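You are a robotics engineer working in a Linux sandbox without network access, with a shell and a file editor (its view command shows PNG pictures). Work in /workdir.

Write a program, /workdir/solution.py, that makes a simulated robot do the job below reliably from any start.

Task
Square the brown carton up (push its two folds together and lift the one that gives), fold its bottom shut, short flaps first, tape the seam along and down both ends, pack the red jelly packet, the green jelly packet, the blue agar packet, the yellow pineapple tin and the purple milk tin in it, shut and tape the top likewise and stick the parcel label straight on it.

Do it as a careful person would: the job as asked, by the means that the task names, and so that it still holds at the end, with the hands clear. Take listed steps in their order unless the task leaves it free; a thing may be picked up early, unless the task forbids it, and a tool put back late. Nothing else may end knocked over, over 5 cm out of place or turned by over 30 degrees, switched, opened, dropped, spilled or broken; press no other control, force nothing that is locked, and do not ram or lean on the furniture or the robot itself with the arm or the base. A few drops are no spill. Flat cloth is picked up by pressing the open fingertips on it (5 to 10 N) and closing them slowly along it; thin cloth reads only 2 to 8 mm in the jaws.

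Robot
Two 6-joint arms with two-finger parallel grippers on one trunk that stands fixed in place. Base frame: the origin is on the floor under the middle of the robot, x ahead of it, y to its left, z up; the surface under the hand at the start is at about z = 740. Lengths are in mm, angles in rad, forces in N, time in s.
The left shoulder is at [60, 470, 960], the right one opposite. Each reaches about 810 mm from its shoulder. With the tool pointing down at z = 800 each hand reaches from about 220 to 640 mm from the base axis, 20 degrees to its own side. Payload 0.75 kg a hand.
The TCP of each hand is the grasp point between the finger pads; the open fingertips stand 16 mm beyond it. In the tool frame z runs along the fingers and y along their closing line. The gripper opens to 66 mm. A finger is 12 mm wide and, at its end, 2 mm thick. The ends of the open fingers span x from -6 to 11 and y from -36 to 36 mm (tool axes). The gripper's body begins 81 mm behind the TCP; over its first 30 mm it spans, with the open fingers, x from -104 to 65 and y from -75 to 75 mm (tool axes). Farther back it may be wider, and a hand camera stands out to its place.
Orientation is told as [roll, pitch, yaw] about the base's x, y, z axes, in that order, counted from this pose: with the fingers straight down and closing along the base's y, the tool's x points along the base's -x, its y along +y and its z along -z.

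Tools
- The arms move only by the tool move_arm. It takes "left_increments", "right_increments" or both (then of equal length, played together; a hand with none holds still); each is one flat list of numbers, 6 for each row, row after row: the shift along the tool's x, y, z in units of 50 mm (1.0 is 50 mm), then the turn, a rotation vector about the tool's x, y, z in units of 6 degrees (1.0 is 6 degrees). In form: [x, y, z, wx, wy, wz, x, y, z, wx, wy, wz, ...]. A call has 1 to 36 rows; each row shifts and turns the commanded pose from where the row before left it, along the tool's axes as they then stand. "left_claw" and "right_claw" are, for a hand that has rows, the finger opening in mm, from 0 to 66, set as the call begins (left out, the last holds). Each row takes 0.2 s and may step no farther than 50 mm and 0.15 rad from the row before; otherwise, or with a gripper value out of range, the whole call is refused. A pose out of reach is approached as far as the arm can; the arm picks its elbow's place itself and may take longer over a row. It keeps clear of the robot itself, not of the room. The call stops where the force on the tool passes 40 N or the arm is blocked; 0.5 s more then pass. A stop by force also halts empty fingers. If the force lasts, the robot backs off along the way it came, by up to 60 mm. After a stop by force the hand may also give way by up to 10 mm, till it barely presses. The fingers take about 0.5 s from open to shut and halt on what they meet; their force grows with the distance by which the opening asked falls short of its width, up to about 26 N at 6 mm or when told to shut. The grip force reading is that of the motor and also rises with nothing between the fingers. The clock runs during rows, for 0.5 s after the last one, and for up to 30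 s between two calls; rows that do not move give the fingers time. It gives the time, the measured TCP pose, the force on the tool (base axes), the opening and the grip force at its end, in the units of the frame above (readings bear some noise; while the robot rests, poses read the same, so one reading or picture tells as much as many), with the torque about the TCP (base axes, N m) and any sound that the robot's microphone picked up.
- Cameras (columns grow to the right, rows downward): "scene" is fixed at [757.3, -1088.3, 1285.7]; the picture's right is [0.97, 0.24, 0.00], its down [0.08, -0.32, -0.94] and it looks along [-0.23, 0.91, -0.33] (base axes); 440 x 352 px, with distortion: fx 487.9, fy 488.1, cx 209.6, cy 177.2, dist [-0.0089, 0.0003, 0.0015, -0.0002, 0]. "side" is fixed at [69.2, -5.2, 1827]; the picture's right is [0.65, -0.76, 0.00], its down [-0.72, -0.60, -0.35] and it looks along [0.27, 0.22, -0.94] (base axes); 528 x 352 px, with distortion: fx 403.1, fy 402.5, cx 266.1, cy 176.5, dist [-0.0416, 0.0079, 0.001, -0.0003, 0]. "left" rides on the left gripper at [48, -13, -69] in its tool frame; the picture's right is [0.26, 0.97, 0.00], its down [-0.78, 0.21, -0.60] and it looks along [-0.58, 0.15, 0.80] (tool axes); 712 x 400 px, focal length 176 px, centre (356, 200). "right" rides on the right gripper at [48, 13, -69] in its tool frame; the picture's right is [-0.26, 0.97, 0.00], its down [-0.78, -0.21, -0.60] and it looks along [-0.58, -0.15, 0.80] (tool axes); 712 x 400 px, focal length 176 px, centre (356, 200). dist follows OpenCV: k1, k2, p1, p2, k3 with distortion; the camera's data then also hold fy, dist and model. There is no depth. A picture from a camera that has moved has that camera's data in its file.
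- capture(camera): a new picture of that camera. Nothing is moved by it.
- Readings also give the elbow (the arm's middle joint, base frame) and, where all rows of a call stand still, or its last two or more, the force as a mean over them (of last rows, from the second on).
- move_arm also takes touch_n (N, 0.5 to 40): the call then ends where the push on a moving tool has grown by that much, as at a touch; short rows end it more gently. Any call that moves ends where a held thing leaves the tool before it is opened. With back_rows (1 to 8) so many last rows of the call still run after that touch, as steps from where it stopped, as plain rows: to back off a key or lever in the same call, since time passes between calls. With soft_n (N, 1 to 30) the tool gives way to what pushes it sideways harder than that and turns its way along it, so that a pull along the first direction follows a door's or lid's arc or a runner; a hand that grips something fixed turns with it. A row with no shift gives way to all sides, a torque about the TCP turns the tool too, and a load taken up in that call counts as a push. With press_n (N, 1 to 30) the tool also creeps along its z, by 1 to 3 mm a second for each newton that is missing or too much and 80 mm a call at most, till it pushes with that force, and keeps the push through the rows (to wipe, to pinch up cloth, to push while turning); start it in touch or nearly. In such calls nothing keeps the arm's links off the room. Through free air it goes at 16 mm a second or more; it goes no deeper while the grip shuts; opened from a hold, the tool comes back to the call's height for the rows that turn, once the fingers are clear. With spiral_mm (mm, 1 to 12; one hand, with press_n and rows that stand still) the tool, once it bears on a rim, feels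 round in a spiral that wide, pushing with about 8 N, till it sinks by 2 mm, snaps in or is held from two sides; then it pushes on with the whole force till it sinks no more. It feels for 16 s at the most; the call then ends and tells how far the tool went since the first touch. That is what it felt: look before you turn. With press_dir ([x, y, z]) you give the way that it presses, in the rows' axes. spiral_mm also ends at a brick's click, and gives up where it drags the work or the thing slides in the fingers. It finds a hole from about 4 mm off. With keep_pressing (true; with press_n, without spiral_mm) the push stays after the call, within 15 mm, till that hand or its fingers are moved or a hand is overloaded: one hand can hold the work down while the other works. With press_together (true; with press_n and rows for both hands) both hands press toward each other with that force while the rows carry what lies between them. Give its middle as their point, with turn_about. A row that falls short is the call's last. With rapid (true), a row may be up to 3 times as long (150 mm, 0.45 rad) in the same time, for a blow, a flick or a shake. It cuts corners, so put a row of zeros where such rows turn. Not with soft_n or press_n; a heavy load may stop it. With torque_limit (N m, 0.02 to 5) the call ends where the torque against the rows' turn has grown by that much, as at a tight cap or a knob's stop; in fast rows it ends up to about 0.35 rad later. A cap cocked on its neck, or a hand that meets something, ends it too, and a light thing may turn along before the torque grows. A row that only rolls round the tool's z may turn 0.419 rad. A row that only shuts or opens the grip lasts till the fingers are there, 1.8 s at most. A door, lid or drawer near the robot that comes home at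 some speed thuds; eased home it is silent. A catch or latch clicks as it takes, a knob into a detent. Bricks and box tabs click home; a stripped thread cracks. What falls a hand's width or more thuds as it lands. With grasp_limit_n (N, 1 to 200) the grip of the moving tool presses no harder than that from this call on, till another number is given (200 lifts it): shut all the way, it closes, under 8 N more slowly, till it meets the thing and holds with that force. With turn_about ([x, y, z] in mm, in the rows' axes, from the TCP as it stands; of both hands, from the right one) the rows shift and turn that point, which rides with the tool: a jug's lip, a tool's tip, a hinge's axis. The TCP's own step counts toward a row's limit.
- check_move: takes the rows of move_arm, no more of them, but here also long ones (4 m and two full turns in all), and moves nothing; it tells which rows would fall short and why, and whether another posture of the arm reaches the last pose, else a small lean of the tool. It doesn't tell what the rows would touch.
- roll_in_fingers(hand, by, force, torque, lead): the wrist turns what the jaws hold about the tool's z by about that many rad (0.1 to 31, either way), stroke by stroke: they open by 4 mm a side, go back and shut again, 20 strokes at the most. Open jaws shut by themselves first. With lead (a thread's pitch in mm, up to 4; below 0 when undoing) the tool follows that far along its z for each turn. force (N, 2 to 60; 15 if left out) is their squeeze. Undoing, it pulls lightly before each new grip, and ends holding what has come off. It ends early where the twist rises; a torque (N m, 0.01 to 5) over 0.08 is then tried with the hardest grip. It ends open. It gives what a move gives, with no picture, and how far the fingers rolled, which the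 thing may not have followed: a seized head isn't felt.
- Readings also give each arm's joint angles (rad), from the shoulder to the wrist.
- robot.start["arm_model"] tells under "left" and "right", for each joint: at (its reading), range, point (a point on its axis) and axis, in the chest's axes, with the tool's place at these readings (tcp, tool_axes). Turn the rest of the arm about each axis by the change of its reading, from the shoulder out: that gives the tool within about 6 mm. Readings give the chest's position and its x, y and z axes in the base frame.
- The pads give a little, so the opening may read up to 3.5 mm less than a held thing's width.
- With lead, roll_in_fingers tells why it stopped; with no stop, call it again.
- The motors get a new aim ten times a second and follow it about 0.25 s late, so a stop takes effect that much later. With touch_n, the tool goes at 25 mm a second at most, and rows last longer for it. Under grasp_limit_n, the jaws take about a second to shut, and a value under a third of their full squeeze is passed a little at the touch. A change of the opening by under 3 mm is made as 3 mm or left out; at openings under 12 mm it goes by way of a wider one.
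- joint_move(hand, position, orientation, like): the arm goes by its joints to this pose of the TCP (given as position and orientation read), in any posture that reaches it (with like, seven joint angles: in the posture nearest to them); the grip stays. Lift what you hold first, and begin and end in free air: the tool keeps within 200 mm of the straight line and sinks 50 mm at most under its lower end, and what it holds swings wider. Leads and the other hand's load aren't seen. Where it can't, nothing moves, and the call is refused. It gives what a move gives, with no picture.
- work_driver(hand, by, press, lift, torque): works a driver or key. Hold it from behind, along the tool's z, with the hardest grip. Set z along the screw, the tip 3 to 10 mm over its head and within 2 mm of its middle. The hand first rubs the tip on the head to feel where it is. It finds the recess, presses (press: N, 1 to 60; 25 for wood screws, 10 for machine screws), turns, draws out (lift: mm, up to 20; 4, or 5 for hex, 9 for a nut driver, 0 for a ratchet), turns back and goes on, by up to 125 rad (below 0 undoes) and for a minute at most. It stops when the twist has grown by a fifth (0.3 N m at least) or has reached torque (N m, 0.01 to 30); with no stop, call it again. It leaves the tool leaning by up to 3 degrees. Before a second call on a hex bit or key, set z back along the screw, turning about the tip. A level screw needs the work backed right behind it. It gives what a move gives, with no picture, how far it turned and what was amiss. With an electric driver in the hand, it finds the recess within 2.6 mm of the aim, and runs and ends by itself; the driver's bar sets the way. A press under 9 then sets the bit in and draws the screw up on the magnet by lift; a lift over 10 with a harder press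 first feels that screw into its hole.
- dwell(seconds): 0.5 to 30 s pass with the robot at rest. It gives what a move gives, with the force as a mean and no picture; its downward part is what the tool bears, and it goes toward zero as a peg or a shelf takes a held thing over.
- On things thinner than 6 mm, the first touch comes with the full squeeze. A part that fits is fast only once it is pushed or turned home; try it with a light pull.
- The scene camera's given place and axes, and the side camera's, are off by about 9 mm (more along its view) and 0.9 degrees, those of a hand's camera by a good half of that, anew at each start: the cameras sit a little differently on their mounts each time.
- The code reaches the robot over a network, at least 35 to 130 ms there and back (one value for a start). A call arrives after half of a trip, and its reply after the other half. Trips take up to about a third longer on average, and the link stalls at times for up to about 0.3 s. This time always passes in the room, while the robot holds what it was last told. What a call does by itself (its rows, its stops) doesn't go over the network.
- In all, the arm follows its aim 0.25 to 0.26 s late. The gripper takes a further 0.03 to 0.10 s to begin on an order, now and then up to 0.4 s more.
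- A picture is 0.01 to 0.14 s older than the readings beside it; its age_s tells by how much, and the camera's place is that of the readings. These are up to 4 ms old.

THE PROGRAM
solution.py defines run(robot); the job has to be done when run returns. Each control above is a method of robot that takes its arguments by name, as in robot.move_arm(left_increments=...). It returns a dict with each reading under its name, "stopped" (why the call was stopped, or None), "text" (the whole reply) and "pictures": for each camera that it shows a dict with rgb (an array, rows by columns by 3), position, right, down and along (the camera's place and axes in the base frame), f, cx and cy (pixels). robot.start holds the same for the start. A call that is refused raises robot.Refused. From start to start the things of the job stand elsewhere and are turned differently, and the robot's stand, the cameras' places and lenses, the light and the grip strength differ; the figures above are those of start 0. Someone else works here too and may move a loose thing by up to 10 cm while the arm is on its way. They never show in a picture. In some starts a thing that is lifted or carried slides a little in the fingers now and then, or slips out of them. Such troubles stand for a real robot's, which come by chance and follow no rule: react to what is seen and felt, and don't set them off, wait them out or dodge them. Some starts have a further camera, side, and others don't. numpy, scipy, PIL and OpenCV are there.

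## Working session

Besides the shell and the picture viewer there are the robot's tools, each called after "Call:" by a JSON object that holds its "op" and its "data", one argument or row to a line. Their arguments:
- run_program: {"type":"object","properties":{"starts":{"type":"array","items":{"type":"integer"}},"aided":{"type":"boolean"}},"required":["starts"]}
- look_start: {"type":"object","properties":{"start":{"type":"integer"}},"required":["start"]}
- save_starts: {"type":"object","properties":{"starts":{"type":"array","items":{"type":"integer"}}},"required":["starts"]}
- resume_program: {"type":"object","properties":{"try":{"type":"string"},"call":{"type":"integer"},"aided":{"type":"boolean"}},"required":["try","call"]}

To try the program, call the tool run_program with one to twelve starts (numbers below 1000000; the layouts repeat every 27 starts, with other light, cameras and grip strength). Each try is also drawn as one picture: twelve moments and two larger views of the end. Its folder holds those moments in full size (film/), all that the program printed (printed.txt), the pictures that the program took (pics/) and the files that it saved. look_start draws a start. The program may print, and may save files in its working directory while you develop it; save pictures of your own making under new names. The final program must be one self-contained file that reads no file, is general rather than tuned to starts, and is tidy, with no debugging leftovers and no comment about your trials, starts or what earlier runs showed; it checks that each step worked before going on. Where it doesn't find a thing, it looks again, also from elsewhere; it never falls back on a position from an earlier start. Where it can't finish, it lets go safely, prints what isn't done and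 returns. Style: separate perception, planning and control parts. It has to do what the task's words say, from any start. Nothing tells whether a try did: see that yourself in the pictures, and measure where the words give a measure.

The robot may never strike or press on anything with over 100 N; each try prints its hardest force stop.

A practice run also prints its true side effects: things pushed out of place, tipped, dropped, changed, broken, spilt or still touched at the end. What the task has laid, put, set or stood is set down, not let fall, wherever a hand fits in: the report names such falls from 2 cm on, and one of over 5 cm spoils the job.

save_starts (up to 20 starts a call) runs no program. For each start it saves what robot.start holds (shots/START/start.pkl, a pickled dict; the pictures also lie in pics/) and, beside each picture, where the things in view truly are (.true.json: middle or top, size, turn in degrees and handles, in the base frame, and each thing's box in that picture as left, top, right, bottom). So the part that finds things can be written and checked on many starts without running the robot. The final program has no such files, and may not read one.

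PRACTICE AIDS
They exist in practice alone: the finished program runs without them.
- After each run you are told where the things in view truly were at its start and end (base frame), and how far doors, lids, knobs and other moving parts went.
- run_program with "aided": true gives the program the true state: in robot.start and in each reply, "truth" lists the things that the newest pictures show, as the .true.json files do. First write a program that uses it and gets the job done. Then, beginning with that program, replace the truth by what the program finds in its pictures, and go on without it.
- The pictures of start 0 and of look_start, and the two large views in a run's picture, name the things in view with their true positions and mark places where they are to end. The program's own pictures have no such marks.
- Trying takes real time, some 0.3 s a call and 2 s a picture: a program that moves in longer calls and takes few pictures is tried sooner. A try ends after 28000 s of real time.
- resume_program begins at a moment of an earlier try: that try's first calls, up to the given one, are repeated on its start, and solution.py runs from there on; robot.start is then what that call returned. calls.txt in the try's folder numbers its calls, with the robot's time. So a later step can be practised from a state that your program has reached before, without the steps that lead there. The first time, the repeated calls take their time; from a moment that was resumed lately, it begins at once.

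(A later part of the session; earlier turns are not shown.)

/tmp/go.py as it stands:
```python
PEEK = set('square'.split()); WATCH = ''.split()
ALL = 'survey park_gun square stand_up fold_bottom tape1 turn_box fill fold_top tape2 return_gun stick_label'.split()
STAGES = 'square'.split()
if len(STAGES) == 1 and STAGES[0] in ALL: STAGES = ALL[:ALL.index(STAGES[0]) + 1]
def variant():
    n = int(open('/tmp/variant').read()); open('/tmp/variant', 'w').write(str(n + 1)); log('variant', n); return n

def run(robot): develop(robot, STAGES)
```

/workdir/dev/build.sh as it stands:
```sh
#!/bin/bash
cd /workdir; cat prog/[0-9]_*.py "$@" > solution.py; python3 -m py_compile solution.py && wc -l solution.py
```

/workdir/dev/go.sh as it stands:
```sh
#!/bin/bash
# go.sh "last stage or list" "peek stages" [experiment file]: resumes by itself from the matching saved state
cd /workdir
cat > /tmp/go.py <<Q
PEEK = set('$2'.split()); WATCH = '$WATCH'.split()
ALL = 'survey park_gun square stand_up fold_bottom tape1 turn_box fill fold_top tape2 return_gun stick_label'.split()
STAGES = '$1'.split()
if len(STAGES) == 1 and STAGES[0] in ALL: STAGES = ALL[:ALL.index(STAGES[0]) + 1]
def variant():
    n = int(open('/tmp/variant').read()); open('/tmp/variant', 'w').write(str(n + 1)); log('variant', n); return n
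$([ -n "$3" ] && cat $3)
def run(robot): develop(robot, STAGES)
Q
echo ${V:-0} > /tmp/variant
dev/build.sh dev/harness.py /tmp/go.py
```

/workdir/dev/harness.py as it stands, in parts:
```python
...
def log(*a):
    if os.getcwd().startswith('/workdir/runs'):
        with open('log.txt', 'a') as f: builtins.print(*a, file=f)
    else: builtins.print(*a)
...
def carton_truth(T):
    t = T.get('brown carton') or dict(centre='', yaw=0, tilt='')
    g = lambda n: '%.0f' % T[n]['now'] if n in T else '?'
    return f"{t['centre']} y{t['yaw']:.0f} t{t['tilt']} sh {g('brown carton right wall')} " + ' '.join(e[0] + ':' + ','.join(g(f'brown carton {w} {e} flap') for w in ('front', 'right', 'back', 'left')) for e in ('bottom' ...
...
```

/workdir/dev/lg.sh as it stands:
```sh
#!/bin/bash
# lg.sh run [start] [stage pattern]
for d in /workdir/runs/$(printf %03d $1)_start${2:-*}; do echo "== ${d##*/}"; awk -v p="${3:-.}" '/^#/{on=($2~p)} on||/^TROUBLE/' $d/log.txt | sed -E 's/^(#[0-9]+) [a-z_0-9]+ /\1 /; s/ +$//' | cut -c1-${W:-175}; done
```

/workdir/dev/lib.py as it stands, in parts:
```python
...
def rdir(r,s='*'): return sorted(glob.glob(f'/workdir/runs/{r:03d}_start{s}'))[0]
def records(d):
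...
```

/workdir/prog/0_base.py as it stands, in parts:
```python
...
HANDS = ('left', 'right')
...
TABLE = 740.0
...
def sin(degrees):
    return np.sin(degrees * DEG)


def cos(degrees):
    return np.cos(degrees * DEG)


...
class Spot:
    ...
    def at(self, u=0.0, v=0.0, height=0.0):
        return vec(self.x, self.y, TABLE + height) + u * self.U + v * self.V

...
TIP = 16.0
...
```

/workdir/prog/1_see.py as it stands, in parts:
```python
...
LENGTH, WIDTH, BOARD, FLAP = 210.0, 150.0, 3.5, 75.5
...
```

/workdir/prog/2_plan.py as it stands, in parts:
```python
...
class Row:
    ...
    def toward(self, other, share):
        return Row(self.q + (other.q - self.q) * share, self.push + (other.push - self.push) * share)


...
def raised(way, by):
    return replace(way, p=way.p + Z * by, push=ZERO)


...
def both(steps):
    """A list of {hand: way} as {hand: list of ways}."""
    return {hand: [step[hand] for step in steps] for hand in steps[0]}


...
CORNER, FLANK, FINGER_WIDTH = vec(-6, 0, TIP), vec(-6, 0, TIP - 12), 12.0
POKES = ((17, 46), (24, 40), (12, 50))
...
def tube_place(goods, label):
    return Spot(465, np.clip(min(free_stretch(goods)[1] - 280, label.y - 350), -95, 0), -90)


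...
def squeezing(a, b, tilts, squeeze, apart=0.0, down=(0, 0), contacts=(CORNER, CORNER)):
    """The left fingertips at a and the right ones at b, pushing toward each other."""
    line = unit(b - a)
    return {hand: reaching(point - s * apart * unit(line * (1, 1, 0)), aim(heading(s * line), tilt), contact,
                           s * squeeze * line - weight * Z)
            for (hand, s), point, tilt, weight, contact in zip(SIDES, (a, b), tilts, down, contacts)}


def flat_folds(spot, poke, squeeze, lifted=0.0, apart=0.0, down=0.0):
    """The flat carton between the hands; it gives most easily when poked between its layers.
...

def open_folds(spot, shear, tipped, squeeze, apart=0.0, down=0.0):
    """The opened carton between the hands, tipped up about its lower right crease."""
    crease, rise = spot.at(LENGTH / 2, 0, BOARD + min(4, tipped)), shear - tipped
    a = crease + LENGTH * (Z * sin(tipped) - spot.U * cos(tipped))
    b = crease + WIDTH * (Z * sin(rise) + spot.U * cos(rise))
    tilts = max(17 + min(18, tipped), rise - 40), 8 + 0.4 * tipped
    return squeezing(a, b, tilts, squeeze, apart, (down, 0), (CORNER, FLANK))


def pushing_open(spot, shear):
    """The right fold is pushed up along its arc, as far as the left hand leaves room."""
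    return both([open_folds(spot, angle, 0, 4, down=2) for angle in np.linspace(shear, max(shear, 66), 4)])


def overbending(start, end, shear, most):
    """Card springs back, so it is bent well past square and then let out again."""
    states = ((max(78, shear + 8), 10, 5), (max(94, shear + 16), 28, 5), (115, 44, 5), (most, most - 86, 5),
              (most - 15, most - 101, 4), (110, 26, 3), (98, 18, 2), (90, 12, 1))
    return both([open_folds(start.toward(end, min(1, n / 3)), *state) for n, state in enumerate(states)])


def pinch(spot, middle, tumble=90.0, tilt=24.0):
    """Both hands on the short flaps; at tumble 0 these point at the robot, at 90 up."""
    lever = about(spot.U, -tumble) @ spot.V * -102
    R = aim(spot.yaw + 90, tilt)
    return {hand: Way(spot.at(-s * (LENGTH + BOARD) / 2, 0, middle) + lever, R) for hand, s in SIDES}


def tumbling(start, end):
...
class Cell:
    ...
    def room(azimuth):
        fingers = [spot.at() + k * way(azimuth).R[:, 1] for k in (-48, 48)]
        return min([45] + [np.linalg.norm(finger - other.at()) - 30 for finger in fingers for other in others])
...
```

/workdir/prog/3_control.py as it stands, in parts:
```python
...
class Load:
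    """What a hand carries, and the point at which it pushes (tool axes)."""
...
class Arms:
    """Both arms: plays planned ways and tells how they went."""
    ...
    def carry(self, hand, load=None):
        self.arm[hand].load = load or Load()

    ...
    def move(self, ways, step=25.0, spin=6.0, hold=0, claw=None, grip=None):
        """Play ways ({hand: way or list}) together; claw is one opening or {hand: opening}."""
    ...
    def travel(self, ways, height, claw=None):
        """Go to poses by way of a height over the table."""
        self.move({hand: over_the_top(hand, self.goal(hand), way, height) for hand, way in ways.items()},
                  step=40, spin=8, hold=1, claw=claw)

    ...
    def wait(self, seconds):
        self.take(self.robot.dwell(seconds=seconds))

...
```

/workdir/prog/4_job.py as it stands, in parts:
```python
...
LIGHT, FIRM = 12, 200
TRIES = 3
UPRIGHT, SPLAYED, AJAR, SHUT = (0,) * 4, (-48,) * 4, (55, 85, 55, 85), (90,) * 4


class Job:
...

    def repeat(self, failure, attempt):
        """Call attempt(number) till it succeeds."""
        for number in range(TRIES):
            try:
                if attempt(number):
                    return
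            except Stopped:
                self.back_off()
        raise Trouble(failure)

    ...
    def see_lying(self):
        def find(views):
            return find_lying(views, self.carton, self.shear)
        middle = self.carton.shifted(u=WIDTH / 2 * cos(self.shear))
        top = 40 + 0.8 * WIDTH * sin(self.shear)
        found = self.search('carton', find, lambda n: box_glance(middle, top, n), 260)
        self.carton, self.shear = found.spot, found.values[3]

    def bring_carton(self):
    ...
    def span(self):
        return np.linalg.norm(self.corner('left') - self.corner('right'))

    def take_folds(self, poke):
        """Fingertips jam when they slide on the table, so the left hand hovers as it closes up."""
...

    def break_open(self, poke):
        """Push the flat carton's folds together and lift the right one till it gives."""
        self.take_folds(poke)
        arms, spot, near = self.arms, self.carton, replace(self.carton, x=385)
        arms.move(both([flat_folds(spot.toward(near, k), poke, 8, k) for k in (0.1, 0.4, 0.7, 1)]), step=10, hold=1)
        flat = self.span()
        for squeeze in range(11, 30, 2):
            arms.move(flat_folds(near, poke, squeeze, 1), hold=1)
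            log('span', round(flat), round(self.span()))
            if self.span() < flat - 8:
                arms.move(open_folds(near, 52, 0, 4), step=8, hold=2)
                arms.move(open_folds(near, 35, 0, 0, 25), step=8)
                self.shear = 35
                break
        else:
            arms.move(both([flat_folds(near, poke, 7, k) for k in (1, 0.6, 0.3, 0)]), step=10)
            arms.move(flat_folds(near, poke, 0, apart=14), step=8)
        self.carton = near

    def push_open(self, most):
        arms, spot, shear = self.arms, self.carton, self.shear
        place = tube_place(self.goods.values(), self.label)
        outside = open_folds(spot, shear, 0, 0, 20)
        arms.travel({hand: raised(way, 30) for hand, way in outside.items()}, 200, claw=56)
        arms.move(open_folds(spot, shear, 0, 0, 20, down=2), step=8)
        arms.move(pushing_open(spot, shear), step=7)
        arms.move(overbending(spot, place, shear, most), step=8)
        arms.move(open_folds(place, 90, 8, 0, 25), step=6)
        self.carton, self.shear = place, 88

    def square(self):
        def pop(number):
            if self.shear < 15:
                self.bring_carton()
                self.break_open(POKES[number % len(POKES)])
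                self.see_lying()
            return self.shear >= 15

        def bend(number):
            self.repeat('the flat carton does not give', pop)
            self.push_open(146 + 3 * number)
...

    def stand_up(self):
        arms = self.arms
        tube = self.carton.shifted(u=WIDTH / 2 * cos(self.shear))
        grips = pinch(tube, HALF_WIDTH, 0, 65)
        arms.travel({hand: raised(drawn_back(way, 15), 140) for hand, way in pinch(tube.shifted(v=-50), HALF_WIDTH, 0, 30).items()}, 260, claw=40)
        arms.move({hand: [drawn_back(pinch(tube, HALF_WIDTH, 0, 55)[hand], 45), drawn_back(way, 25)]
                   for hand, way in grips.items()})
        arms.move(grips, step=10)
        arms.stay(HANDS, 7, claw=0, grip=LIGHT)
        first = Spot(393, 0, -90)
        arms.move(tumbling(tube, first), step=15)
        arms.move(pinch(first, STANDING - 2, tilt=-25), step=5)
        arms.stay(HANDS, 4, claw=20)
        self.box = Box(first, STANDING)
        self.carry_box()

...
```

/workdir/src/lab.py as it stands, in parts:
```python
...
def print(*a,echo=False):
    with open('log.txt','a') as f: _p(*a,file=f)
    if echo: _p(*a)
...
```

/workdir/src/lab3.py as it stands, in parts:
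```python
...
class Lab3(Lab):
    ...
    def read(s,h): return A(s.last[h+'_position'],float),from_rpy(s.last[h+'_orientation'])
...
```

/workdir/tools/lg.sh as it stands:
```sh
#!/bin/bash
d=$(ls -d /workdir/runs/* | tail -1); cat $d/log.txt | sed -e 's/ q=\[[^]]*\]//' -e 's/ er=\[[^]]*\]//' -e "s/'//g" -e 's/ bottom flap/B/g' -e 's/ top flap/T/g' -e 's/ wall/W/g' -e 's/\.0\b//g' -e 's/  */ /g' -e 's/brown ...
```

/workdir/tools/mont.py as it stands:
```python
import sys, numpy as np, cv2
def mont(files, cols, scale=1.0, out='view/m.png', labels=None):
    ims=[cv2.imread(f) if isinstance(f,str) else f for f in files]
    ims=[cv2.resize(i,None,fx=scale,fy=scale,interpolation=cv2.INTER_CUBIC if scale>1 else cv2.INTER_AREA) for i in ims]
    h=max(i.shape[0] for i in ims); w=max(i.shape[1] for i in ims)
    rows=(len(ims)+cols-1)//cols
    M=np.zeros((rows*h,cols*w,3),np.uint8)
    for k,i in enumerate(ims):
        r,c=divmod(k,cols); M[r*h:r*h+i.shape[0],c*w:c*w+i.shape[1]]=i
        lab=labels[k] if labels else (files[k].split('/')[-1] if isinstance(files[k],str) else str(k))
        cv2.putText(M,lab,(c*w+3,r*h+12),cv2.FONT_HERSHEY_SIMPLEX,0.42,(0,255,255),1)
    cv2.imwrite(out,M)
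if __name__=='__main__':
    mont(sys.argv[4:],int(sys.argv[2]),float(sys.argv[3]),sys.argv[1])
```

```bash
cd /workdir; python3 - <<'P'
s=open('prog/4_job.py').read()
a=s.index("    def break_open("); b=s.index("    def stand_up(")
s=s[:a]+'''    def break_open(self, poke):
        """Push the flat carton's folds together and lift the right one till it gives."""
        self.take_folds(poke)
        arms, spot = self.arms, self.carton
        near = self.carton = replace(spot, x=385)
        arms.move(both([flat_folds(spot.toward(near, k), poke, 8, k) for k in (0.1, 0.4, 0.7, 1)]), step=10, hold=1)
        flat = self.span()
        for squeeze in range(11, 30, 2):
            arms.move(flat_folds(near, poke, squeeze, 1), hold=1)
            if self.span() < flat - 8:
                self.shear = 45
                return True
        arms.move(both([flat_folds(near, poke, 7, k) for k in (1, 0.6, 0.3, 0)]), step=10)
        arms.move(flat_folds(near, poke, 0, apart=14), step=8)
        return False

    def take_open_folds(self):
        beside = open_folds(self.carton, self.shear, 0, 0, 12)
        self.arms.travel({hand: raised(way, 30) for hand, way in beside.items()}, 200, claw=56)
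        self.arms.move(beside, step=8)
        return True

    def square(self):
        def attempt(number):
            if self.shear < FLAT:
                self.bring_carton()
            for hand in HANDS:
                arms.carry(hand, Load(contact=CORNER))
            if self.break_open(POKES[number % len(POKES)]) if self.shear < FLAT else self.take_open_folds():
                arms.move(pushing_open(self.carton, self.shear), step=7)
                arms.move(overbending(self.carton, place, self.shear, 146 + 2 * number), step=8)
                arms.move(open_folds(place, 90, 8, 0, 25), step=6)
                self.carton, self.shear = place, 88
            for hand in HANDS:
                arms.carry(hand)
            self.see_lying()
            return abs(self.shear - 90) < 10
        arms, place = self.arms, tube_place(self.goods.values(), self.label)
        self.repeat('the carton does not square up', attempt, 5)

'''+s[b:]
s=s.replace("def repeat(self, failure, attempt):","def repeat(self, failure, attempt, tries=TRIES):").replace('''        for number in range(TRIES):
            try:
                if attempt(number):''','''        for number in range(tries):
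            try:
                if attempt(number):''')
s=s.replace("TRIES = 3\n","TRIES = 3\nFLAT = 8\n")
s='\n'.join(l for l in s.split('\n') if not l.strip().startswith("log("))
open('prog/4_job.py','w').write(s)
P
dev/go.sh tape1
```

```text
2016 solution.py
```

Call:
{"op": "resume_program", "data": {
  "try": "087_start42",
  "call": 50,
  "aided": true
}}

```text
start 42: the program ran to its end; ended at 242 s after 64 calls; force stops 4, the hardest at 44 N; side effects: none; picture: runs/092_start42/film.png
truly, at the start (base frame, mm): red jelly packet middle [324.0, 436.0, 755.0], turned -102.0 degrees; brown carton inside top [412.0, 205.0, 818.0], turned -124.0 degrees; green jelly packet middle [408.0, 388.0, 755.0], turned -86.0 degrees; blue agar packet middle [427.0, 555.0, 752.0], turned -81.0 degrees; yellow pineapple tin middle [338.0, 532.0, 758.0], turned -67.0 degrees; purple milk tin middle [359.0, -303.0, 757.0], turned -93.0 degrees; parcel label middle [524.0, 481.0, 815.0], turned -108.0 degrees; brown carton back bottom flap middle [291.0, 106.0, 751.0], turned to 0.0 degrees (shut 90.0, open 0.0); brown carton right wall middle [343.0, 34.0, 744.0], turned to 2.0 degrees (shut 90.0, open 0.0); brown carton back wall middle [361.0, 59.0, 751.0], turned to 178.0 degrees (shut 90.0, open 0.0); brown carton right top flap middle [410.0, -11.0, 744.0], turned to -0.0 degrees (shut 90.0, open 0.0); brown carton back top flap middle [430.0, 12.0, 751.0], turned to 0.0 degrees (shut 90.0, open 0.0); label feeder middle [549.0, 473.0, 777.0], turned -108.0 degrees; brown carton front bottom flap middle [376.0, 230.0, 742.0], turned to 0.0 degrees (shut 90.0, open 0.0); brown carton left bottom flap middle [396.0, 253.0, 748.0],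 turned to 0.0 degrees (shut 90.0, open 0.0); brown carton left wall middle [462.0, 208.0, 748.0], turned to 2.0 degrees (shut 90.0, open 0.0)
truly, at the end (base frame, mm): brown carton middle [468.0, 3.0, 742.0], turned -90.0 degrees; red jelly packet middle [324.0, 436.0, 755.0], turned -102.0 degrees; brown carton inside top [429.0, 3.0, 818.0], turned -90.0 degrees; green jelly packet middle [408.0, 388.0, 755.0], turned -86.0 degrees; blue agar packet middle [427.0, 555.0, 752.0], turned -81.0 degrees; yellow pineapple tin middle [338.0, 532.0, 758.0], turned -67.0 degrees; purple milk tin middle [359.0, -303.0, 757.0], turned -93.0 degrees; parcel label middle [524.0, 481.0, 815.0], turned -108.0 degrees; brown carton back wall middle [468.0, -22.0, 893.0], turned to 99.5 degrees (shut 90.0, open 0.0); brown carton back top flap middle [552.0, -22.0, 893.0], turned to 0.0 degrees (shut 90.0, open 0.0); brown carton back bottom flap middle [384.0, -22.0, 893.0], turned to 0.3 degrees (shut 90.0, open 0.0); brown carton left wall middle [469.0, 97.0, 818.0], turned to 80.5 degrees (shut 90.0, open 0.0); brown carton right wall middle [468.0, -116.0, 817.0], turned to 80.5 degrees (shut 90.0, open 0.0); brown carton left top flap middle [548.0, 97.0, 818.0], turned to 0.0 degrees (shut 90.0, open 0.0); brown carton right bottom flap middle [388.0, -116.0, 817.0], turned to 0.0 degrees (shut 90.0, open 0.0); brown carton left bottom flap middle [389.0, 97.0, 818.0], turned to 0.3 degrees (shut 90.0, open 0.0)
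truly, parts that move: brown carton back bottom flap turns from 90 (shut) to 0 (open) degrees: 0 at the start, 0 to 0.4 on the way, 0.3 at the end; brown carton right wall turns from 90 (shut) to 0 (open) degrees: 2 at the start, 2 to 135 on the way, 80.5 at the end; brown carton back wall turns from 90 (shut) to 0 (open) degrees: 178 at the start, 45 to 178 on the way, 99.5 at the end; brown carton right top flap turns from 90 (shut) to 0 (open) degrees: -0 at the start, -0 to -0 on the way, -0 at the end; brown carton back top flap turns from 90 (shut) to 0 (open) degrees: 0 at the start, 0 to 0 on the way, 0 at the end; brown carton front bottom flap turns from 90 (shut) to 0 (open) degrees: 0 at the start, 0 to 0.1 on the way, 0.1 at the end; brown carton left bottom flap turns from 90 (shut) to 0 (open) degrees: 0 at the start, 0 to 0.3 on the way, 0.3 at the end; brown carton left wall turns from 90 (shut) to 0 (open) degrees: 2 at the start, 2 to 135 on the way, 80.5 at the end
TROUBLE square Trouble('the carton does not square up')
```

```bash
cd /workdir; dev/lg.sh 92 | sed -n '18,120p'
```

```text
#69 l [388 223 762] e[0 -6 2] F[4 8 -9] g56/0 | r [373 -142 846] e[-4 5 2] F[1 -9 -2] g56/0
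#70 l [382 214 763] e[-6 -15 4] F[2 7 -7] g56/0 | r [366 -131 849] e[-11 16 5] F[-1 -7 0] g56/0
#71 l [393 232 758] e[4 4 3] F[0 7 13] g57/1 | r [387 -64 888] e[7 -3 4] F[-5 -12 6] g56/0
#73 l [470 120 799] e[5 5 -1] F[1 3 3] g56/0 | r [468 -140 902] e[3 3 5] F[-8 -8 5] g56/0
#74 l [465 143 783] e[0 0 -1] F[1 -1 2] g56/0 | r [467 -157 899] e[2 0 0] F[10 7 -3] g56/0
#75 l [428 113 1017] e[1 -1 -1] F[9 -6 1] g66/0 | r [429 -118 1020] e[2 2 1] F[8 6 1] g66/0
   fit card [467  11 -89  75] m0.95 n315 s0.4
#78 l [467 143 781] e[0 1 -2] F[2 0 3] g56/0 | r [472 -151 921] e[3 0 0] F[2 0 4] g56/0
#79 l [468 142 758] e[2 1 5] F[-14 11 16] g55/0 | r [472 -152 891] e[3 -1 0] F[2 0 2] g56/0
#80 l [476 137 758] e[10 7 5] F[-8 13 13] g57/1 | r [466 -132 889] e[-3 8 -2] F[-7 -7 0] g56/0
#82 l [478 71 910] e[13 -44 110] F[-5 3 1] g56/0 | r [470 -134 895] e[5 9 -2] F[2 2 0] g56/0  STOP stopped in row 14 (left hand): the force on the tool passed its limit at 43 
#83 l [478 71 910] e[0 0 0] F[0 0 0] g66/0 | r [470 -133 896] e[1 1 1] F[5 3 1] g66/0
#84 l [477 70 995] e[0 0 -5] F[2 -2 -5] g66/0 | r [468 -132 998] e[-2 2 -2] F[1 1 -4] g66/0
#87 l [465 143 782] e[-1 1 -2] F[0 0 3] g56/0 | r [468 -152 919] e[-1 0 -2] F[-1 0 1] g56/0
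#88 l [467 143 758] e[1 1 5] F[-14 10 15] g55/0 | r [469 -152 891] e[0 0 0] F[2 1 3] g56/0
#89 l [474 135 758] e[8 5 5] F[-5 9 9] g56/0 | r [462 -130 890] e[-7 9 -1] F[-9 -7 -2] g56/0
#91 l [476 71 911] e[11 -44 111] F[-1 0 2] g56/0 | r [468 -133 896] e[3 10 -1] F[5 3 2] g56/0  STOP stopped in row 16 (left hand): the force on the tool passed its limit at 44
#92 l [476 71 911] e[0 0 1] F[-5 2 0] g66/0 | r [468 -133 895] e[0 0 0] F[-4 -3 -1] g66/0
#93 l [476 71 995] e[0 0 -5] F[0 -1 -4] g66/0 | r [467 -132 998] e[-1 1 -2] F[0 2 -4] g66/0
#96 l [466 144 782] e[0 2 -1] F[1 0 4] g56/0 | r [469 -152 920] e[0 0 -1] F[1 1 3] g56/0
#97 l [468 143 757] e[2 2 4] F[-15 10 15] g55/0 | r [469 -151 891] e[0 1 0] F[2 0 3] g56/0
#98 l [474 136 757] e[8 6 4] F[-6 10 8] g56/0 | r [463 -132 889] e[-6 8 -2] F[-8 -6 0] g56/0
#100 l [479 74 911] e[14 -41 111] F[-1 1 2] g56/0 | r [467 -135 896] e[2 8 -1] F[0 1 1] g56/1  STOP stopped in row 18 (left hand): the force on the tool passed its limit at 44
#101 l [478 74 911] e[-1 0 0] F[-2 1 1] g66/0 | r [468 -134 896] e[0 1 0] F[4 1 1] g66/0
#102 l [478 73 996] e[-1 -1 -4] F[1 -1 -5] g66/0 | r [467 -134 997] e[-1 1 -3] F[1 1 -4] g66/0
#105 l [466 143 781] e[-1 1 -2] F[1 0 3] g56/0 | r [470 -152 921] e[1 0 0] F[2 1 4] g56/0
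#106 l [468 143 758] e[1 1 4] F[-15 11 15] g55/0 | r [469 -152 891] e[0 0 0] F[2 0 3] g56/0
#107 l [475 136 758] e[8 6 5] F[-5 10 9] g56/0 | r [462 -131 888] e[-7 8 -3] F[-8 -6 0] g56/0
#109 l [476 71 911] e[11 -44 111] F[-4 3 1] g56/0 | r [468 -132 896] e[3 11 -1] F[7 3 3] g56/0  STOP stopped in row 19 (left hand): the force on the tool passed its limit at 4
#110 l [476 71 912] e[0 0 1] F[1 -1 0] g66/0 | r [467 -132 895] e[-1 0 -1] F[-4 -3 -1] g66/0
#111 l [476 70 996] e[-1 0 -4] F[2 -1 -5] g66/0 | r [467 -132 998] e[-1 0 -2] F[1 1 -5] g66/0
TROUBLE square Trouble('the carton does not square up')
      T [468.0, 3.0, 742.0] y-90 t0 sh 80 b:?,0,0,0 t:?,?,0,0
```

```bash
cd /workdir; python3 - <<'P'
s=open('prog/2_plan.py').read()
a=s.index("def open_folds("); b=s.index("def pinch(")
s=s[:a]+'''def open_folds(spot, shear, tipped, squeeze, apart=0.0, down=0.0):
    """The opened carton between the hands, tipped up about its lower right crease."""
    crease, rise = spot.at(LENGTH / 2, 0, BOARD + min(3, tipped)), shear - tipped
    tilts = max(17 + min(18, tipped), rise - 40), 8 + 0.4 * tipped
    skin = BOARD * sin(rise) * spot.U
    a = crease + LENGTH * (Z * sin(tipped) - spot.U * cos(tipped)) - skin
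    b = crease + WIDTH * (Z * sin(rise) + spot.U * cos(rise)) + skin
    a[2] = max(a[2], TABLE + FINGER_WIDTH * sin(tilts[0]))
    b += spot.U * (TIP - FLANK[2]) * max(0, sin(tilts[1] + rise - 90))
    return squeezing(a, b, tilts, squeeze, apart, (down, 0), (CORNER, FLANK))


def pushing_open(spot, shear):
    """The right fold is pushed up along its arc, as far as the left hand leaves room."""
    return both([open_folds(spot, angle, 0, 3, down=1) for angle in np.linspace(shear, max(shear, 66), 4)])


def overbending(start, end, shear):
    """Card springs back, so it is bent as far past square as it goes."""
    states = ((max(78, shear + 8), 10, 5), (max(94, shear + 16), 28, 5), (115, 42, 5), (135, 50, 6), (135, 50, 13))
    return both([open_folds(start.toward(end, min(1, n / 3)), *state) for n, state in enumerate(states)])


def letting_out(spot):
    return both([open_folds(spot, *state) for state in ((125, 40, 4), (108, 25, 3), (95, 14, 2), (85, 6, 1), (80, 6, 0, 20))])


'''+s[b:]
open('prog/2_plan.py','w').write(s)
s=open('prog/4_job.py').read()
s=s.replace('''                arms.move(overbending(self.carton, place, self.shear, 146 + 2 * number), step=8)
                arms.move(open_folds(place, 90, 8, 0, 25), step=6)
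                self.carton, self.shear = place, 88
''','''                arms.move(overbending(self.carton, place, self.shear), step=8, hold=10)
                arms.move(letting_out(place), step=8)
                self.carton, self.shear = place, 80
''').replace("return abs(self.shear - 90) < 10","return self.shear > 76")
open('prog/4_job.py','w').write(s)
P
cat > x/s2.py <<'P'
_m = Arms.move
def split(s, ways, **k):
    fr = __import__('sys')._getframe(1)
    w = list(ways.values())[0]
    if s.robot.tag == 'square' and isinstance(w, list) and len(w) == 5 and k.get('step') == 8:
        for i in range(5):
            _m(s, {h: ways[h][i] for h in ways}, **dict(k, hold=k.get('hold', 0) * (i == 4)))
            s.robot.capture(camera='scene'); T = s.robot.seen
            log('    ', carton_truth(T)[:34], *[T.get(f'brown carton {n} wall', {}).get('centre') for n in ('left', 'right', 'back')])
    else: _m(s, ways, **k)
Arms.move = split
P
dev/go.sh tape1 "" x/s2.py
```

```text
2032 solution.py
```

Call:
{"op": "resume_program", "data": {
  "try": "087_start42",
  "call": 50,
  "aided": true
}}

```text
start 42: the program ran to its end; ended at 200 s after 86 calls; force stops 0; side effects: none; picture: runs/093_start42/film.png
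truly, at the start (base frame, mm): red jelly packet middle [324.0, 436.0, 755.0], turned -102.0 degrees; brown carton inside top [412.0, 205.0, 818.0], turned -124.0 degrees; green jelly packet middle [408.0, 388.0, 755.0], turned -86.0 degrees; blue agar packet middle [427.0, 555.0, 752.0], turned -81.0 degrees; yellow pineapple tin middle [338.0, 532.0, 758.0], turned -67.0 degrees; purple milk tin middle [359.0, -303.0, 757.0], turned -93.0 degrees; parcel label middle [524.0, 481.0, 815.0], turned -108.0 degrees; brown carton back bottom flap middle [291.0, 106.0, 751.0], turned to 0.0 degrees (shut 90.0, open 0.0); brown carton right wall middle [343.0, 34.0, 744.0], turned to 2.0 degrees (shut 90.0, open 0.0); brown carton back wall middle [361.0, 59.0, 751.0], turned to 178.0 degrees (shut 90.0, open 0.0); brown carton right top flap middle [410.0, -11.0, 744.0], turned to -0.0 degrees (shut 90.0, open 0.0); brown carton back top flap middle [430.0, 12.0, 751.0], turned to 0.0 degrees (shut 90.0, open 0.0); label feeder middle [549.0, 473.0, 777.0], turned -108.0 degrees; brown carton front bottom flap middle [376.0, 230.0, 742.0], turned to 0.0 degrees (shut 90.0, open 0.0); brown carton left bottom flap middle [396.0, 253.0, 748.0], turned to 0.0 degrees (shut 90.0, open 0.0); brown carton left wall middle [462.0, 208.0, 748.0], turned to 2.0 degrees (shut 90.0, open 0.0)
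truly, at the end (base frame, mm): red jelly packet middle [324.0, 436.0, 755.0], turned -102.0 degrees; brown carton inside top [440.0, 163.0, 818.0], turned -96.0 degrees; green jelly packet middle [408.0, 388.0, 755.0], turned -86.0 degrees; blue agar packet middle [427.0, 555.0, 752.0], turned -81.0 degrees; yellow pineapple tin middle [338.0, 532.0, 758.0], turned -67.0 degrees; purple milk tin middle [359.0, -303.0, 757.0], turned -93.0 degrees; parcel label middle [524.0, 481.0, 815.0], turned -108.0 degrees; brown carton back bottom flap middle [383.0, 31.0, 806.0], turned to 0.5 degrees (shut 90.0, open 0.0); brown carton back wall middle [467.0, 23.0, 806.0], turned to 156.1 degrees (shut 90.0, open 0.0); brown carton left bottom flap middle [404.0, 204.0, 776.0], turned to 0.3 degrees (shut 90.0, open 0.0); brown carton left wall middle [483.0, 196.0, 776.0], turned to 23.9 degrees (shut 90.0, open 0.0); brown carton back top flap middle [550.0, 15.0, 806.0], turned to 0.0 degrees (shut 90.0, open 0.0); brown carton front bottom flap middle [396.0, 168.0, 742.0], turned to 0.2 degrees (shut 90.0, open 0.0); brown carton left top flap middle [563.0, 189.0, 776.0], turned to 0.0 degrees (shut 90.0, open 0.0); brown carton right bottom flap middle [383.0, -6.0, 772.0], turned to -0.0 degrees (shut 90.0, open 0.0); brown carton right wall middle [463.0, -14.0, 772.0], turned to 23.9 degrees (shut 90.0, open 0.0)
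truly, parts that move: brown carton back bottom flap turns from 90 (shut) to 0 (open) degrees: 0 at the start, 0 to 0.5 on the way, 0.5 at the end; brown carton right wall turns from 90 (shut) to 0 (open) degrees: 2 at the start, 2 to 135 on the way, 23.9 at the end; brown carton back wall turns from 90 (shut) to 0 (open) degrees: 178 at the start, 45 to 178 on the way, 156.1 at the end; brown carton right top flap turns from 90 (shut) to 0 (open) degrees: -0 at the start, -0 to -0 on the way, -0 at the end; brown carton back top flap turns from 90 (shut) to 0 (open) degrees: 0 at the start, 0 to 0 on the way, 0 at the end; brown carton front bottom flap turns from 90 (shut) to 0 (open) degrees: 0 at the start, 0 to 0.2 on the way, 0.2 at the end; brown carton left bottom flap turns from 90 (shut) to 0 (open) degrees: 0 at the start, 0 to 0.3 on the way, 0.3 at the end; brown carton left wall turns from 90 (shut) to 0 (open) degrees: 2 at the start, 2 to 135 on the way, 23.9 at the end
TROUBLE square Trouble('the carton is not to be seen')
```

```bash
cd /workdir; dev/lg.sh 93 | sed -n '18,130p'
```

```text
#69 l [387 221 762] e[-1 -5 3] F[ 6 8 -10] g56/0 | r [376 -143 848] e[-2 7 4] F[3 -8 -2] g56/0
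#70 l [382 212 765] e[-6 -15 5] F[3 5 -8] g56/0 | r [368 -135 849] e[-10 15 5] F[-1 -7 -2] g56/0
#71 l [390 232 758] e[2 3 1] F[2 3 4] g56/0 | r [386 -70 885] e[5 -3 1] F[-6 -12 3] g56/1
#72 l [389 226 796] e[1 0 2] F[5 1 -6] g56/0 | r [381 -61 892] e[1 2 4] F[8 6 1] g56/0
     [382.0, 110.0, 762.0] y-92 t11 sh  [384.0, 181.0, 852.0] [378.0, -28.0, 810.0] [380.0, 43.0, 901.0]
#74 l [413 167 858] e[0 -2 3] F[0 5 -4] g56/0 | r [406 -97 890] e[-2 7 5] F[7 5 2] g56/0
     [406.0, 63.0, 794.0] y-92 t30 sh 9 [409.0, 123.0, 917.0] [402.0, -63.0, 810.0] [404.0, -3.0, 933.0]
#76 l [435 99 899] e[-4 -5 2] F[-7 7 2] g56/0 | r [433 -116 898] e[-3 9 7] F[4 1 1] g56/0
     [430.0, 10.0, 815.0] y-91 t45 sh 1 [431.0, 63.0, 962.0] [428.0, -90.0, 814.0] [429.0, -37.0, 961.0]
#78 l [462 45 923] e[-3 -4 9] F[-10 15 8] g57/2 | r [461 -125 901] e[-4 8 5] F[-11 -10 2] g56/0
      y0 t sh 135 b:?,0,0,0 t:?,-0,0,0 [457.0, 15.0, 990.0] [454.0, -106.0, 816.0] [456.0, -61.0, 978.0]
#80 l [463 44 924] e[-2 -5 9] F[-6 17 7] g57/2 | r [462 -126 900] e[-3 7 4] F[-7 -16 1] g56/0
     [456.0, -31.0, 828.0] y-91 t56 sh  [458.0, 14.0, 990.0] [456.0, -107.0, 816.0] [458.0, -62.0, 978.0]
#82 l [464 72 898] e[-1 -3 9] F[3 4 6] g57/1 | r [462 -122 903] e[-3 10 6] F[-8 -6 4] g56/0
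     [457.0, -19.0, 815.0] y-91 t45 sh  [459.0, 45.0, 965.0] [456.0, -107.0, 817.0] [458.0, -43.0, 966.0]
#84 l [467 105 845] e[2 1 3] F[0 2 4] g56/1 | r [465 -129 904] e[0 7 7] F[-7 -5 4] g56/0
     [460.0, -5.0, 789.0] y-91 t27 sh 1 [462.0, 78.0, 912.0] [459.0, -114.0, 817.0] [460.0, -31.0, 940.0]
#86 l [467 120 806] e[2 3 1] F[1 2 3] g56/0 | r [467 -135 903] e[2 4 6] F[-4 -4 6] g56/0
     [461.0, 2.0, 770.0] y-91 t15 sh 93 [464.0, 89.0, 873.0] [460.0, -118.0, 817.0] [462.0, -31.0, 920.0]
#88 l [467 126 776] e[2 4 -1] F[-6 4 4] g56/0 | r [468 -142 902] e[3 1 5] F[-7 -6 3] g56/0
     [461.0, 5.0, 754.0] y-91 t7 sh 81  [463.0, 91.0, 841.0] [460.0, -121.0, 816.0] [463.0, -36.0, 902.0]
#90 l [467 141 780] e[2 0 2] F[9 -5 -6] g56/0 | r [466 -176 895] e[1 0 1] F[9 7 -1] g56/0
      y0 t sh 69 b:?,0,?,0 t:1,-0,0,0 [462.0, 86.0, 815.0] [459.0, -127.0, 813.0] [460.0, -47.0, 886.0]
#92 l [428 103 1016] e[1 -1 -2] F[6 -4 -1] g66/0 | r [429 -130 1017] e[2 0 0] F[9 6 2] g66/0
   fit card [464  11 -91  69] m0.98 n308 s0.5
#95 l [466 146 786] e[0 2 -1] F[1 -2 3] g56/0 | r [463 -169 916] e[1 -1 -1] F[0 0 3] g56/0
#96 l [465 147 758] e[-1 3 1] F[-9 6 8] g55/0 | r [464 -170 887] e[2 -1 0] F[2 1 3] g56/0
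#97 l [462 127 759] e[-3 -6 2] F[-7 4 3] g56/0 | r [459 -150 887] e[-3 7 0] F[-8 -7 0] g56/0
#98 l [461 117 801] e[-5 -12 6] F[1 -1 -6] g56/0 | r [455 -148 889] e[-7 12 0] F[9 7 -1] g56/0
     [461.0, 5.0, 742.0] y-91 t0 sh 74  [462.0, 91.0, 816.0] [458.0, -123.0, 815.0] [460.0, -37.0, 889.0]
#100 l [459 93 860] e[-6 -12 5] F[1 -2 -5] g56/0 | r [456 -155 887] e[-6 13 2] F[10 7 -1] g56/0
     [461.0, 3.0, 742.0] y-91 t0 sh 72  [462.0, 86.0, 816.0] [458.0, -127.0, 815.0] [460.0, -43.0, 888.0]
#102 l [469 74 902] e[5 2 5] F[1 5 -3] g56/0 | r [464 -155 891] e[1 2 0] F[9 0 -2] g56/0
     [466.0, 0.0, 744.0] y-90 t1 sh 72  [466.0, 84.0, 816.0] [466.0, -129.0, 819.0] [466.0, -45.0, 891.0]
#104 l [452 34 920] e[-13 -15 6] F[6 -5 0] g56/0 | r [456 -116 900] e[-9 18 4] F[-7 -4 1] g56/0
     [467.0, 20.0, 742.0] y-90 t0 sh 82 [466.0, 116.0, 818.0] [467.0, -98.0, 818.0] [467.0, -2.0, 894.0]
#106 l [436 19 922] e[-29 -30 8] F[4 -3 -2] g56/0 | r [444 -99 902] e[-21 34 6] F[-5 -4 -1] g56/0
     [467.0, 20.0, 742.0] y-90 t0 sh 89 [466.0, 125.0, 819.0] [467.0, -89.0, 819.0] [467.0, 16.0, 895.0]
#108 l [453 54 910] e[-12 -21 21] F[4 -4 8] g56/1 | r [462 -125 898] e[-3 8 0] F[-6 -6 0] g56/0
     [467.0, 20.0, 742.0] y-89 t0 sh 77 [466.0, 110.0, 817.0] [468.0, -104.0, 816.0] [467.0, -14.0, 892.0]
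#110 l [459 94 848] e[-6 -10 5] F[1 -2 4] g56/0 | r [461 -128 897] e[-4 8 -1] F[-8 -6 0] g56/0
     [474.0, 116.0, 742.0] y-91 t0 sh 3 [474.0, 160.0, 787.0] [471.0, -53.0, 784.0] [472.0, -9.0, 828.0]
#112 l [461 111 808] e[-4 -6 2] F[1 0 4] g56/0 | r [463 -134 897] e[-2 6 0] F[-9 -6 -1] g56/0
     [479.0, 147.0, 742.0] y-95 t0 sh 1 [482.0, 181.0, 767.0] [465.0, -30.0, 764.0] [468.0, 4.0, 789.0]
#114 l [462 118 777] e[-3 -4 0] F[-5 3 4] g56/0 | r [464 -141 896] e[-1 3 -1] F[-8 -6 -2] g56/0
     [480.0, 152.0, 742.0] y-95 t0 sh 5 [482.0, 183.0, 752.0] [466.0, -27.0, 748.0] [468.0, 3.0, 759.0]
#116 l [465 140 782] e[0 -1 3] F[8 -6 -5] g56/0 | r [467 -176 895] e[2 0 1] F[10 6 -2] g56/0
     [482.0, 159.0, 742.0] y-96 t0 sh 7 [485.0, 189.0, 755.0] [464.0, -20.0, 751.0] [467.0, 11.0, 764.0]
#118 l [427 103 1017] e[0 -1 -1] F[8 -7 1] g66/0 | r [428 -129 1017] e[1 1 0] F[9 7 1] g66/0
   fit card None
#121 l [439 73 1098] e[1 0 1] F[-8 7 -5] g66/0 | r [439 -97 1097] e[2 2 1] F[-3 -3 0] g66/0
   fit card None
#124 l [402 184 1022] e[2 -1 0] F[8 -6 1] g66/0 | r [402 -210 1022] e[2 1 -1] F[8 5 1] g66/0
   fit card None
#127 l [344 103 1060] e[2 -1 1] F[1 -1 -5] g66/0 | r [497 -179 1060] e[2 1 0] F[-9 -4 -4] g66/0
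   fit card None
#130 l [497 155 1062] e[2 1 3] F[-6 4 -3] g66/0 | r [344 -129 1059] e[1 1 -1] F[7 6 2] g66/0
   fit card None
#133 l [410 159 1110] e[1 -1 0] F[8 -5 3] g66/0 | r [411 -184 1111] e[2 1 0] F[-6 -4 -4] g66/0
   fit card None
TROUBLE square Trouble('the carton is not to be seen')
      T  y0 t sh 24 b:0,-0,0,0 t:?,?,0,0
```

```bash
cd /workdir; python3 - <<'P'
s=open('prog/4_job.py').read()
s=s.replace('''step=8, hold=10)
                arms.move(letting_out''','''step=8)
                arms.wait(20)
                arms.move(letting_out''').replace("return self.shear > 76","return self.shear > 55")
open('prog/4_job.py','w').write(s)
P
dev/go.sh tape1
```

```text
2023 solution.py
```

Call:
{"op": "resume_program", "data": {
  "try": "087_start42",
  "call": 50,
  "aided": true
}}

```text
start 42: the program ran to its end; ended at 365 s after 98 calls; force stops 0; side effects: none; picture: runs/094_start42/film.png
truly, at the start (base frame, mm): red jelly packet middle [324.0, 436.0, 755.0], turned -102.0 degrees; brown carton inside top [412.0, 205.0, 818.0], turned -124.0 degrees; green jelly packet middle [408.0, 388.0, 755.0], turned -86.0 degrees; blue agar packet middle [427.0, 555.0, 752.0], turned -81.0 degrees; yellow pineapple tin middle [338.0, 532.0, 758.0], turned -67.0 degrees; purple milk tin middle [359.0, -303.0, 757.0], turned -93.0 degrees; parcel label middle [524.0, 481.0, 815.0], turned -108.0 degrees; brown carton back bottom flap middle [291.0, 106.0, 751.0], turned to 0.0 degrees (shut 90.0, open 0.0); brown carton right wall middle [343.0, 34.0, 744.0], turned to 2.0 degrees (shut 90.0, open 0.0); brown carton back wall middle [361.0, 59.0, 751.0], turned to 178.0 degrees (shut 90.0, open 0.0); brown carton right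 top flap middle [410.0, -11.0, 744.0], turned to -0.0 degrees (shut 90.0, open 0.0); brown carton back top flap middle [430.0, 12.0, 751.0], turned to 0.0 degrees (shut 90.0, open 0.0); label feeder middle [549.0, 473.0, 777.0], turned -108.0 degrees; brown carton front bottom flap middle [376.0, 230.0, 742.0], turned to 0.0 degrees (shut 90.0, open 0.0); brown carton left bottom flap middle [396.0, 253.0, 748.0], turned to 0.0 degrees (shut 90.0, open 0.0); brown carton left wall middle [462.0, 208.0, 748.0], turned to 2.0 degrees (shut 90.0, open 0.0)
truly, at the end (base frame, mm): brown carton middle [348.0, -59.0, 861.0], turned -50.0 degrees; red jelly packet middle [324.0, 436.0, 755.0], turned -102.0 degrees; brown carton inside top [407.0, -9.0, 901.0], turned -50.0 degrees; green jelly packet middle [408.0, 388.0, 755.0], turned -86.0 degrees; blue agar packet middle [427.0, 555.0, 752.0], turned -81.0 degrees; yellow pineapple tin middle [338.0, 532.0, 758.0], turned -67.0 degrees; purple milk tin middle [359.0, -303.0, 757.0], turned -93.0 degrees; parcel label middle [524.0, 481.0, 815.0], turned -108.0 degrees; brown carton left bottom flap middle [363.0, 40.0, 899.0], turned to 96.8 degrees (shut 90.0, open 0.0); brown carton front bottom flap middle [377.0, -34.0, 907.0], turned to 90.5 degrees (shut 90.0, open 0.0); brown carton right bottom flap middle [455.0, -64.0, 897.0], turned to 98.9 degrees (shut 90.0, open 0.0); brown carton back bottom flap middle [440.0, 11.0, 907.0], turned to 90.5 degrees (shut 90.0, open 0.0); brown carton left wall middle [340.0, 70.0, 861.0], turned to 87.5 degrees (shut 90.0, open 0.0); brown carton right wall middle [478.0, -93.0, 861.0], turned to 87.5 degrees (shut 90.0, open 0.0); brown carton back wall middle [470.0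, 35.0, 861.0], turned to 92.5 degrees (shut 90.0, open 0.0); brown carton left top flap middle [340.0, 70.0, 782.0], turned to 0.0 degrees (shut 90.0, open 0.0)
truly, parts that move: brown carton back bottom flap turns from 90 (shut) to 0 (open) degrees: 0 at the start, 0 to 90.7 on the way, 90.5 at the end; brown carton right wall turns from 90 (shut) to 0 (open) degrees: 2 at the start, 2 to 135 on the way, 87.5 at the end; brown carton back wall turns from 90 (shut) to 0 (open) degrees: 178 at the start, 45 to 178 on the way, 92.5 at the end; brown carton right top flap turns from 90 (shut) to 0 (open) degrees: -0 at the start, -0 to -0 on the way, -0 at the end; brown carton back top flap turns from 90 (shut) to 0 (open) degrees: 0 at the start, 0 to 1.3 on the way, 1.3 at the end; brown carton front bottom flap turns from 90 (shut) to 0 (open) degrees: 0 at the start, 0 to 90.6 on the way, 90.5 at the end; brown carton left bottom flap turns from 90 (shut) to 0 (open) degrees: 0 at the start, -1.5 to 172 on the way, 96.8 at the end; brown carton left wall turns from 90 (shut) to 0 (open) degrees: 2 at the start, 2 to 135 on the way, 87.5 at the end
square 78; stand_up 91; fold_bottom 110; tape1 148;
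```

```bash
cd /workdir; dev/lg.sh 94 | sed -n '20,130p'
```

```text
#71 l [389 231 758] e[2 2 1] F[1 4 4] g56/0 | r [386 -71 884] e[5 -4 1] F[-6 -11 2] g56/0
#73 l [463 44 923] e[-2 -5 8] F[-10 21 8] g57/2 | r [463 -127 902] e[-2 6 5] F[-9 -17 1] g56/0
#75 l [466 141 779] e[1 0 0] F[8 -4 -6] g56/0 | r [466 -177 895] e[1 -1 1] F[10 6 -1] g56/0
#76 l [428 103 1017] e[1 -1 -1] F[8 -6 1] g66/0 | r [428 -130 1018] e[1 0 1] F[8 6 2] g66/0
   fit card [460   8 -91  68] m0.99 n287 s0.5
DONE square 78 [458.0, 3.0, 742.0] y-91 t0 sh 68 b:0,?,0,0 t:0,-0,0,0
#79 l [304 90 970] e[2 1 -1] F[1 0 3] g40/0 | r [300 -127 972] e[1 -2 0] F[1 0 2] g40/0
#80 l [339 89 828] e[2 1 -1] F[-1 5 3] g40/0 | r [335 -126 828] e[1 -1 -1] F[-1 -6 4] g40/0
#81 l [360 88 818] e[1 0 -1] F[-3 5 4] g40/0 | r [358 -126 819] e[2 -1 1] F[-3 -5 3] g40/0
#82 l [361 88 817] e[2 0 -2] F[-2 2 3] g3/17 | r [359 -124 819] e[3 1 0] F[-1 -2 4] g3/16
#83 l [391 105 970] e[-2 -2 -1] F[-11 8 -2] g3/18 | r [392 -107 969] e[-1 0 -2] F[-12 -8 -3] g3/16
#84 l [394 105 964] e[1 -2 3] F[11 -10 10] g3/14 | r [394 -108 962] e[1 -1 1] F[7 8 4] g3/16
#85 l [394 105 964] e[1 -1 3] F[-5 3 -2] g20/0 | r [395 -108 961] e[2 -2 0] F[-1 0 0] g20/0
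#86 l [394 107 962] e[1 0 -1] F[6 -8 0] g20/0 | r [394 -107 964] e[1 0 1] F[7 9 0] g20/0
#87 l [394 106 963] e[1 -1 0] F[3 -6 0] g3/13 | r [393 -106 964] e[0 0 1] F[4 7 1] g3/14
#88 l [336 80 973] e[2 1 0] F[-4 10 -3] g3/14 | r [475 -77 974] e[-2 2 1] F[-9 -7 -3] g3/14
#89 l [336 79 962] e[2 0 1] F[1 -1 6] g3/13 | r [476 -76 965] e[0 3 4] F[0 2 7] g3/13
#90 l [336 80 962] e[2 0 1] F[0 0 0] g30/0 | r [477 -77 964] e[0 3 3] F[3 2 2] g30/0
#91 l [335 79 1008] e[1 0 0] F[1 -2 -4] g30/0 | r [477 -79 1009] e[1 0 1] F[1 1 -4] g30/0
DONE stand_up 91 [458.0, 3.0, 742.0] y-91 t0 sh 68 b:0,?,0,0 t:0,-0,0,0
#92 l [369 115 1101] e[2 -2 -1] F[7 -8 3] g66/0 | r [369 -117 1102] e[2 0 -1] F[7 6 4] g66/0
   fit card [404  -1 -49  91   1   1   1   0] m0.87 n276 s0.6
#95 l [305 119 1010] e[2 0 1] F[-3 9 -3] g66/0 | r [510 -117 1010] e[2 0 1] F[-6 -6 -1] g66/0
#96 l [352 86 898] e[3 -2 4] F[5 -9 2] g66/0 | r [490 -70 901] e[6 -2 8] F[2 1 8] g66/0
#97 l [352 88 897] e[3 1 4] F[2 -4 0] g6/14 | r [486 -69 894] e[2 -2 0] F[1 1 6] g6/29
#98 l [351 89 897] e[3 1 4] F[0 2 0] g50/0 | r [485 -68 894] e[1 -1 1] F[-4 -3 -1] g50/1
#99 l [329 92 1013] e[2 0 -1] F[2 -3 -4] g50/0 | r [487 -89 1016] e[2 0 1] F[10 9 1] g50/0
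#100 l [367 114 1101] e[2 -2 -1] F[7 -8 4] g66/0 | r [368 -118 1103] e[3 0 0] F[7 7 2] g66/0
   fit card [404  -1 -49  91   1 102   1  95] m0.89 n328 s0.5
#103 l [468 91 1020] e[2 0 0] F[-8 5 -1] g3/0 | r [343 -93 1019] e[2 -1 0] F[1 0 4] g5/0
#104 l [482 75 977] e[2 -1 1] F[-8 6 -1] g3/0 | r [329 -78 977] e[1 -1 1] F[1 0 4] g5/0
#105 l [420 23 924] e[1 -1 1] F[3 -1 11] g3/0 | r [390 -25 925] e[2 0 1] F[-3 -4 8] g5/0
#107 l [431 72 1013] e[2 -1 -1] F[8 -7 -1] g3/0 | r [379 -75 1014] e[2 -1 -1] F[6 6 -2] g5/0
#108 l [369 116 1070] e[3 0 0] F[7 -6 1] g66/0 | r [369 -118 1072] e[3 0 1] F[1 0 -5] g66/0
   fit card [406   1 -48  89  52  86  51  85] m0.96 n381 s0.5
DONE fold_bottom 110 [345.0, -52.0, 861.0] y-48 t90 sh 89 b:52,99,52,97 t:0,-0,0,0
#111 r [565 -439 858] e[1 -3 -1] F[1 1 4] g66/0
   fit gun None
   fit gun [ 469 -437    1] m0.97 n58 s0.8
#113 r [531 -440 820] e[2 -4 2] F[11 0 -3] g54/0
#114 r [529 -438 772] e[1 -2 -1] F[2 -1 3] g51/0
#115 r [529 -438 771] e[1 -2 -2] F[-5 0 2] g23/10
#116 r [461 -439 915] e[2 -1 -1] F[8 0 -4] g22/11
#117 r [460 -438 916] e[0 0 0] F[5 0 -2] g22/32
#118 r [398 -440 950] e[2 -1 -1] F[6 0 -4] g22/32
#119 r [400 -242 1016] e[1 0 1] F[-6 -1 -6] g22/32
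#120 l [361 -24 1076] e[1 -1 1] F[-6 6 -1] g66/0
#123 l [370 117 1070] e[2 -1 -1] F[7 -7 1] g66/0
   fit card [408  -1 -48  88  52  87  52  85] m0.97 n223 s0.7
#125 l [424 -17 1007] e[-1 -1 -1] F[-9 10 -4] g66/0
#126 l [433 -12 922] e[0 -1 0] F[-7 5 20] g66/0
#127 r [295 125 1060] e[5 -1 2] F[-3 -14 -7] g22/32
#128 r [314 113 1057] e[18 -7 2] F[-7 -7 -7] g24/33
#129 r [341 74 1138] e[2 1 0] F[6 15 1] g22/32 rip, rip
#130 r [341 70 1129] e[2 -2 0] F[3 8 12] g22/32 rip
#131 r [362 48 1131] e[6 -5 2] F[3 9 11] g22/32 rip
#132 l [487 91 1008] e[2 -2 0] F[12 -6 0] g66/0
#134 r [559 -174 1085] e[ 7 -10 -5] F[-8 -2 0] g23/33 rip
#135 l [383 36 937] e[2 0 2] F[1 0 4] g66/0
#136 l [382 37 924] e[0 1 1] F[2 2 31] g66/0
#138 r [610 -231 958] e[3 -6 0] F[4 -9 2] g22/33 rip
#139 r [550 -161 1048] e[4 -3 6] F[14 -1 -2] g23/33
#140 r [488 -240 1155] e[2 0 0] F[10 3 -2] g22/33 snap
#141 l [383 36 980] e[2 0 0] F[1 -1 -5] g66/0
#142 r [413 -435 953] e[1 -2 2] F[0 -1 0] g22/33
#143 r [546 -433 774] e[1 0 1] F[-9 -1 4] g22/13
#144 r [548 -433 773] e[3 0 0] F[-4 0 2] g55/0
#145 r [547 -432 834] e[2 1 1] F[0 0 -5] g55/0
#146 l [372 114 1028] e[2 -2 1] F[1 -2 -4] g66/0 | r [370 -119 1028] e[0 -1 1] F[7 5 1] g66/0
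   fit taped card [412  -9 -50  87  87  89  89  91] m0.84 n284 s0.5
DONE tape1 148 [348.0, -59.0, 861.0] y-50 t90 sh 88 b:90,99,90,97 t:2,-0,0,0
```

```bash
cd /workdir; sed -i '/arms.wait(20)/d; s/self.shear), step=8)$/self.shear), step=8, hold=3)/' prog/4_job.py; grep -n "overbending" prog/4_job.py; ls runs/094_start42/pics | tail -8; python3 - <<'P'
exec(open('/workdir/dev/lib.py').read())
R=records(rdir(94)); rs=[r for r in R if r['tag']=='tape1']
print([(r['n'],r['cam']) for r in rs])
mont([r['file'] for r in rs if r['n'] in (121,122,147,148)],2,1.0,'view/m.png')
P
```

```text
224:                arms.move(overbending(self.carton, place, self.shear), step=8, hold=3)
152_right.json
152_right.png
155_left.json
155_left.png
182_left.json
182_left.png
183_right.json
183_right.png
[(112, 'right'), (121, 'left'), (122, 'right'), (124, 'left'), (147, 'left'), (148, 'right')]
```

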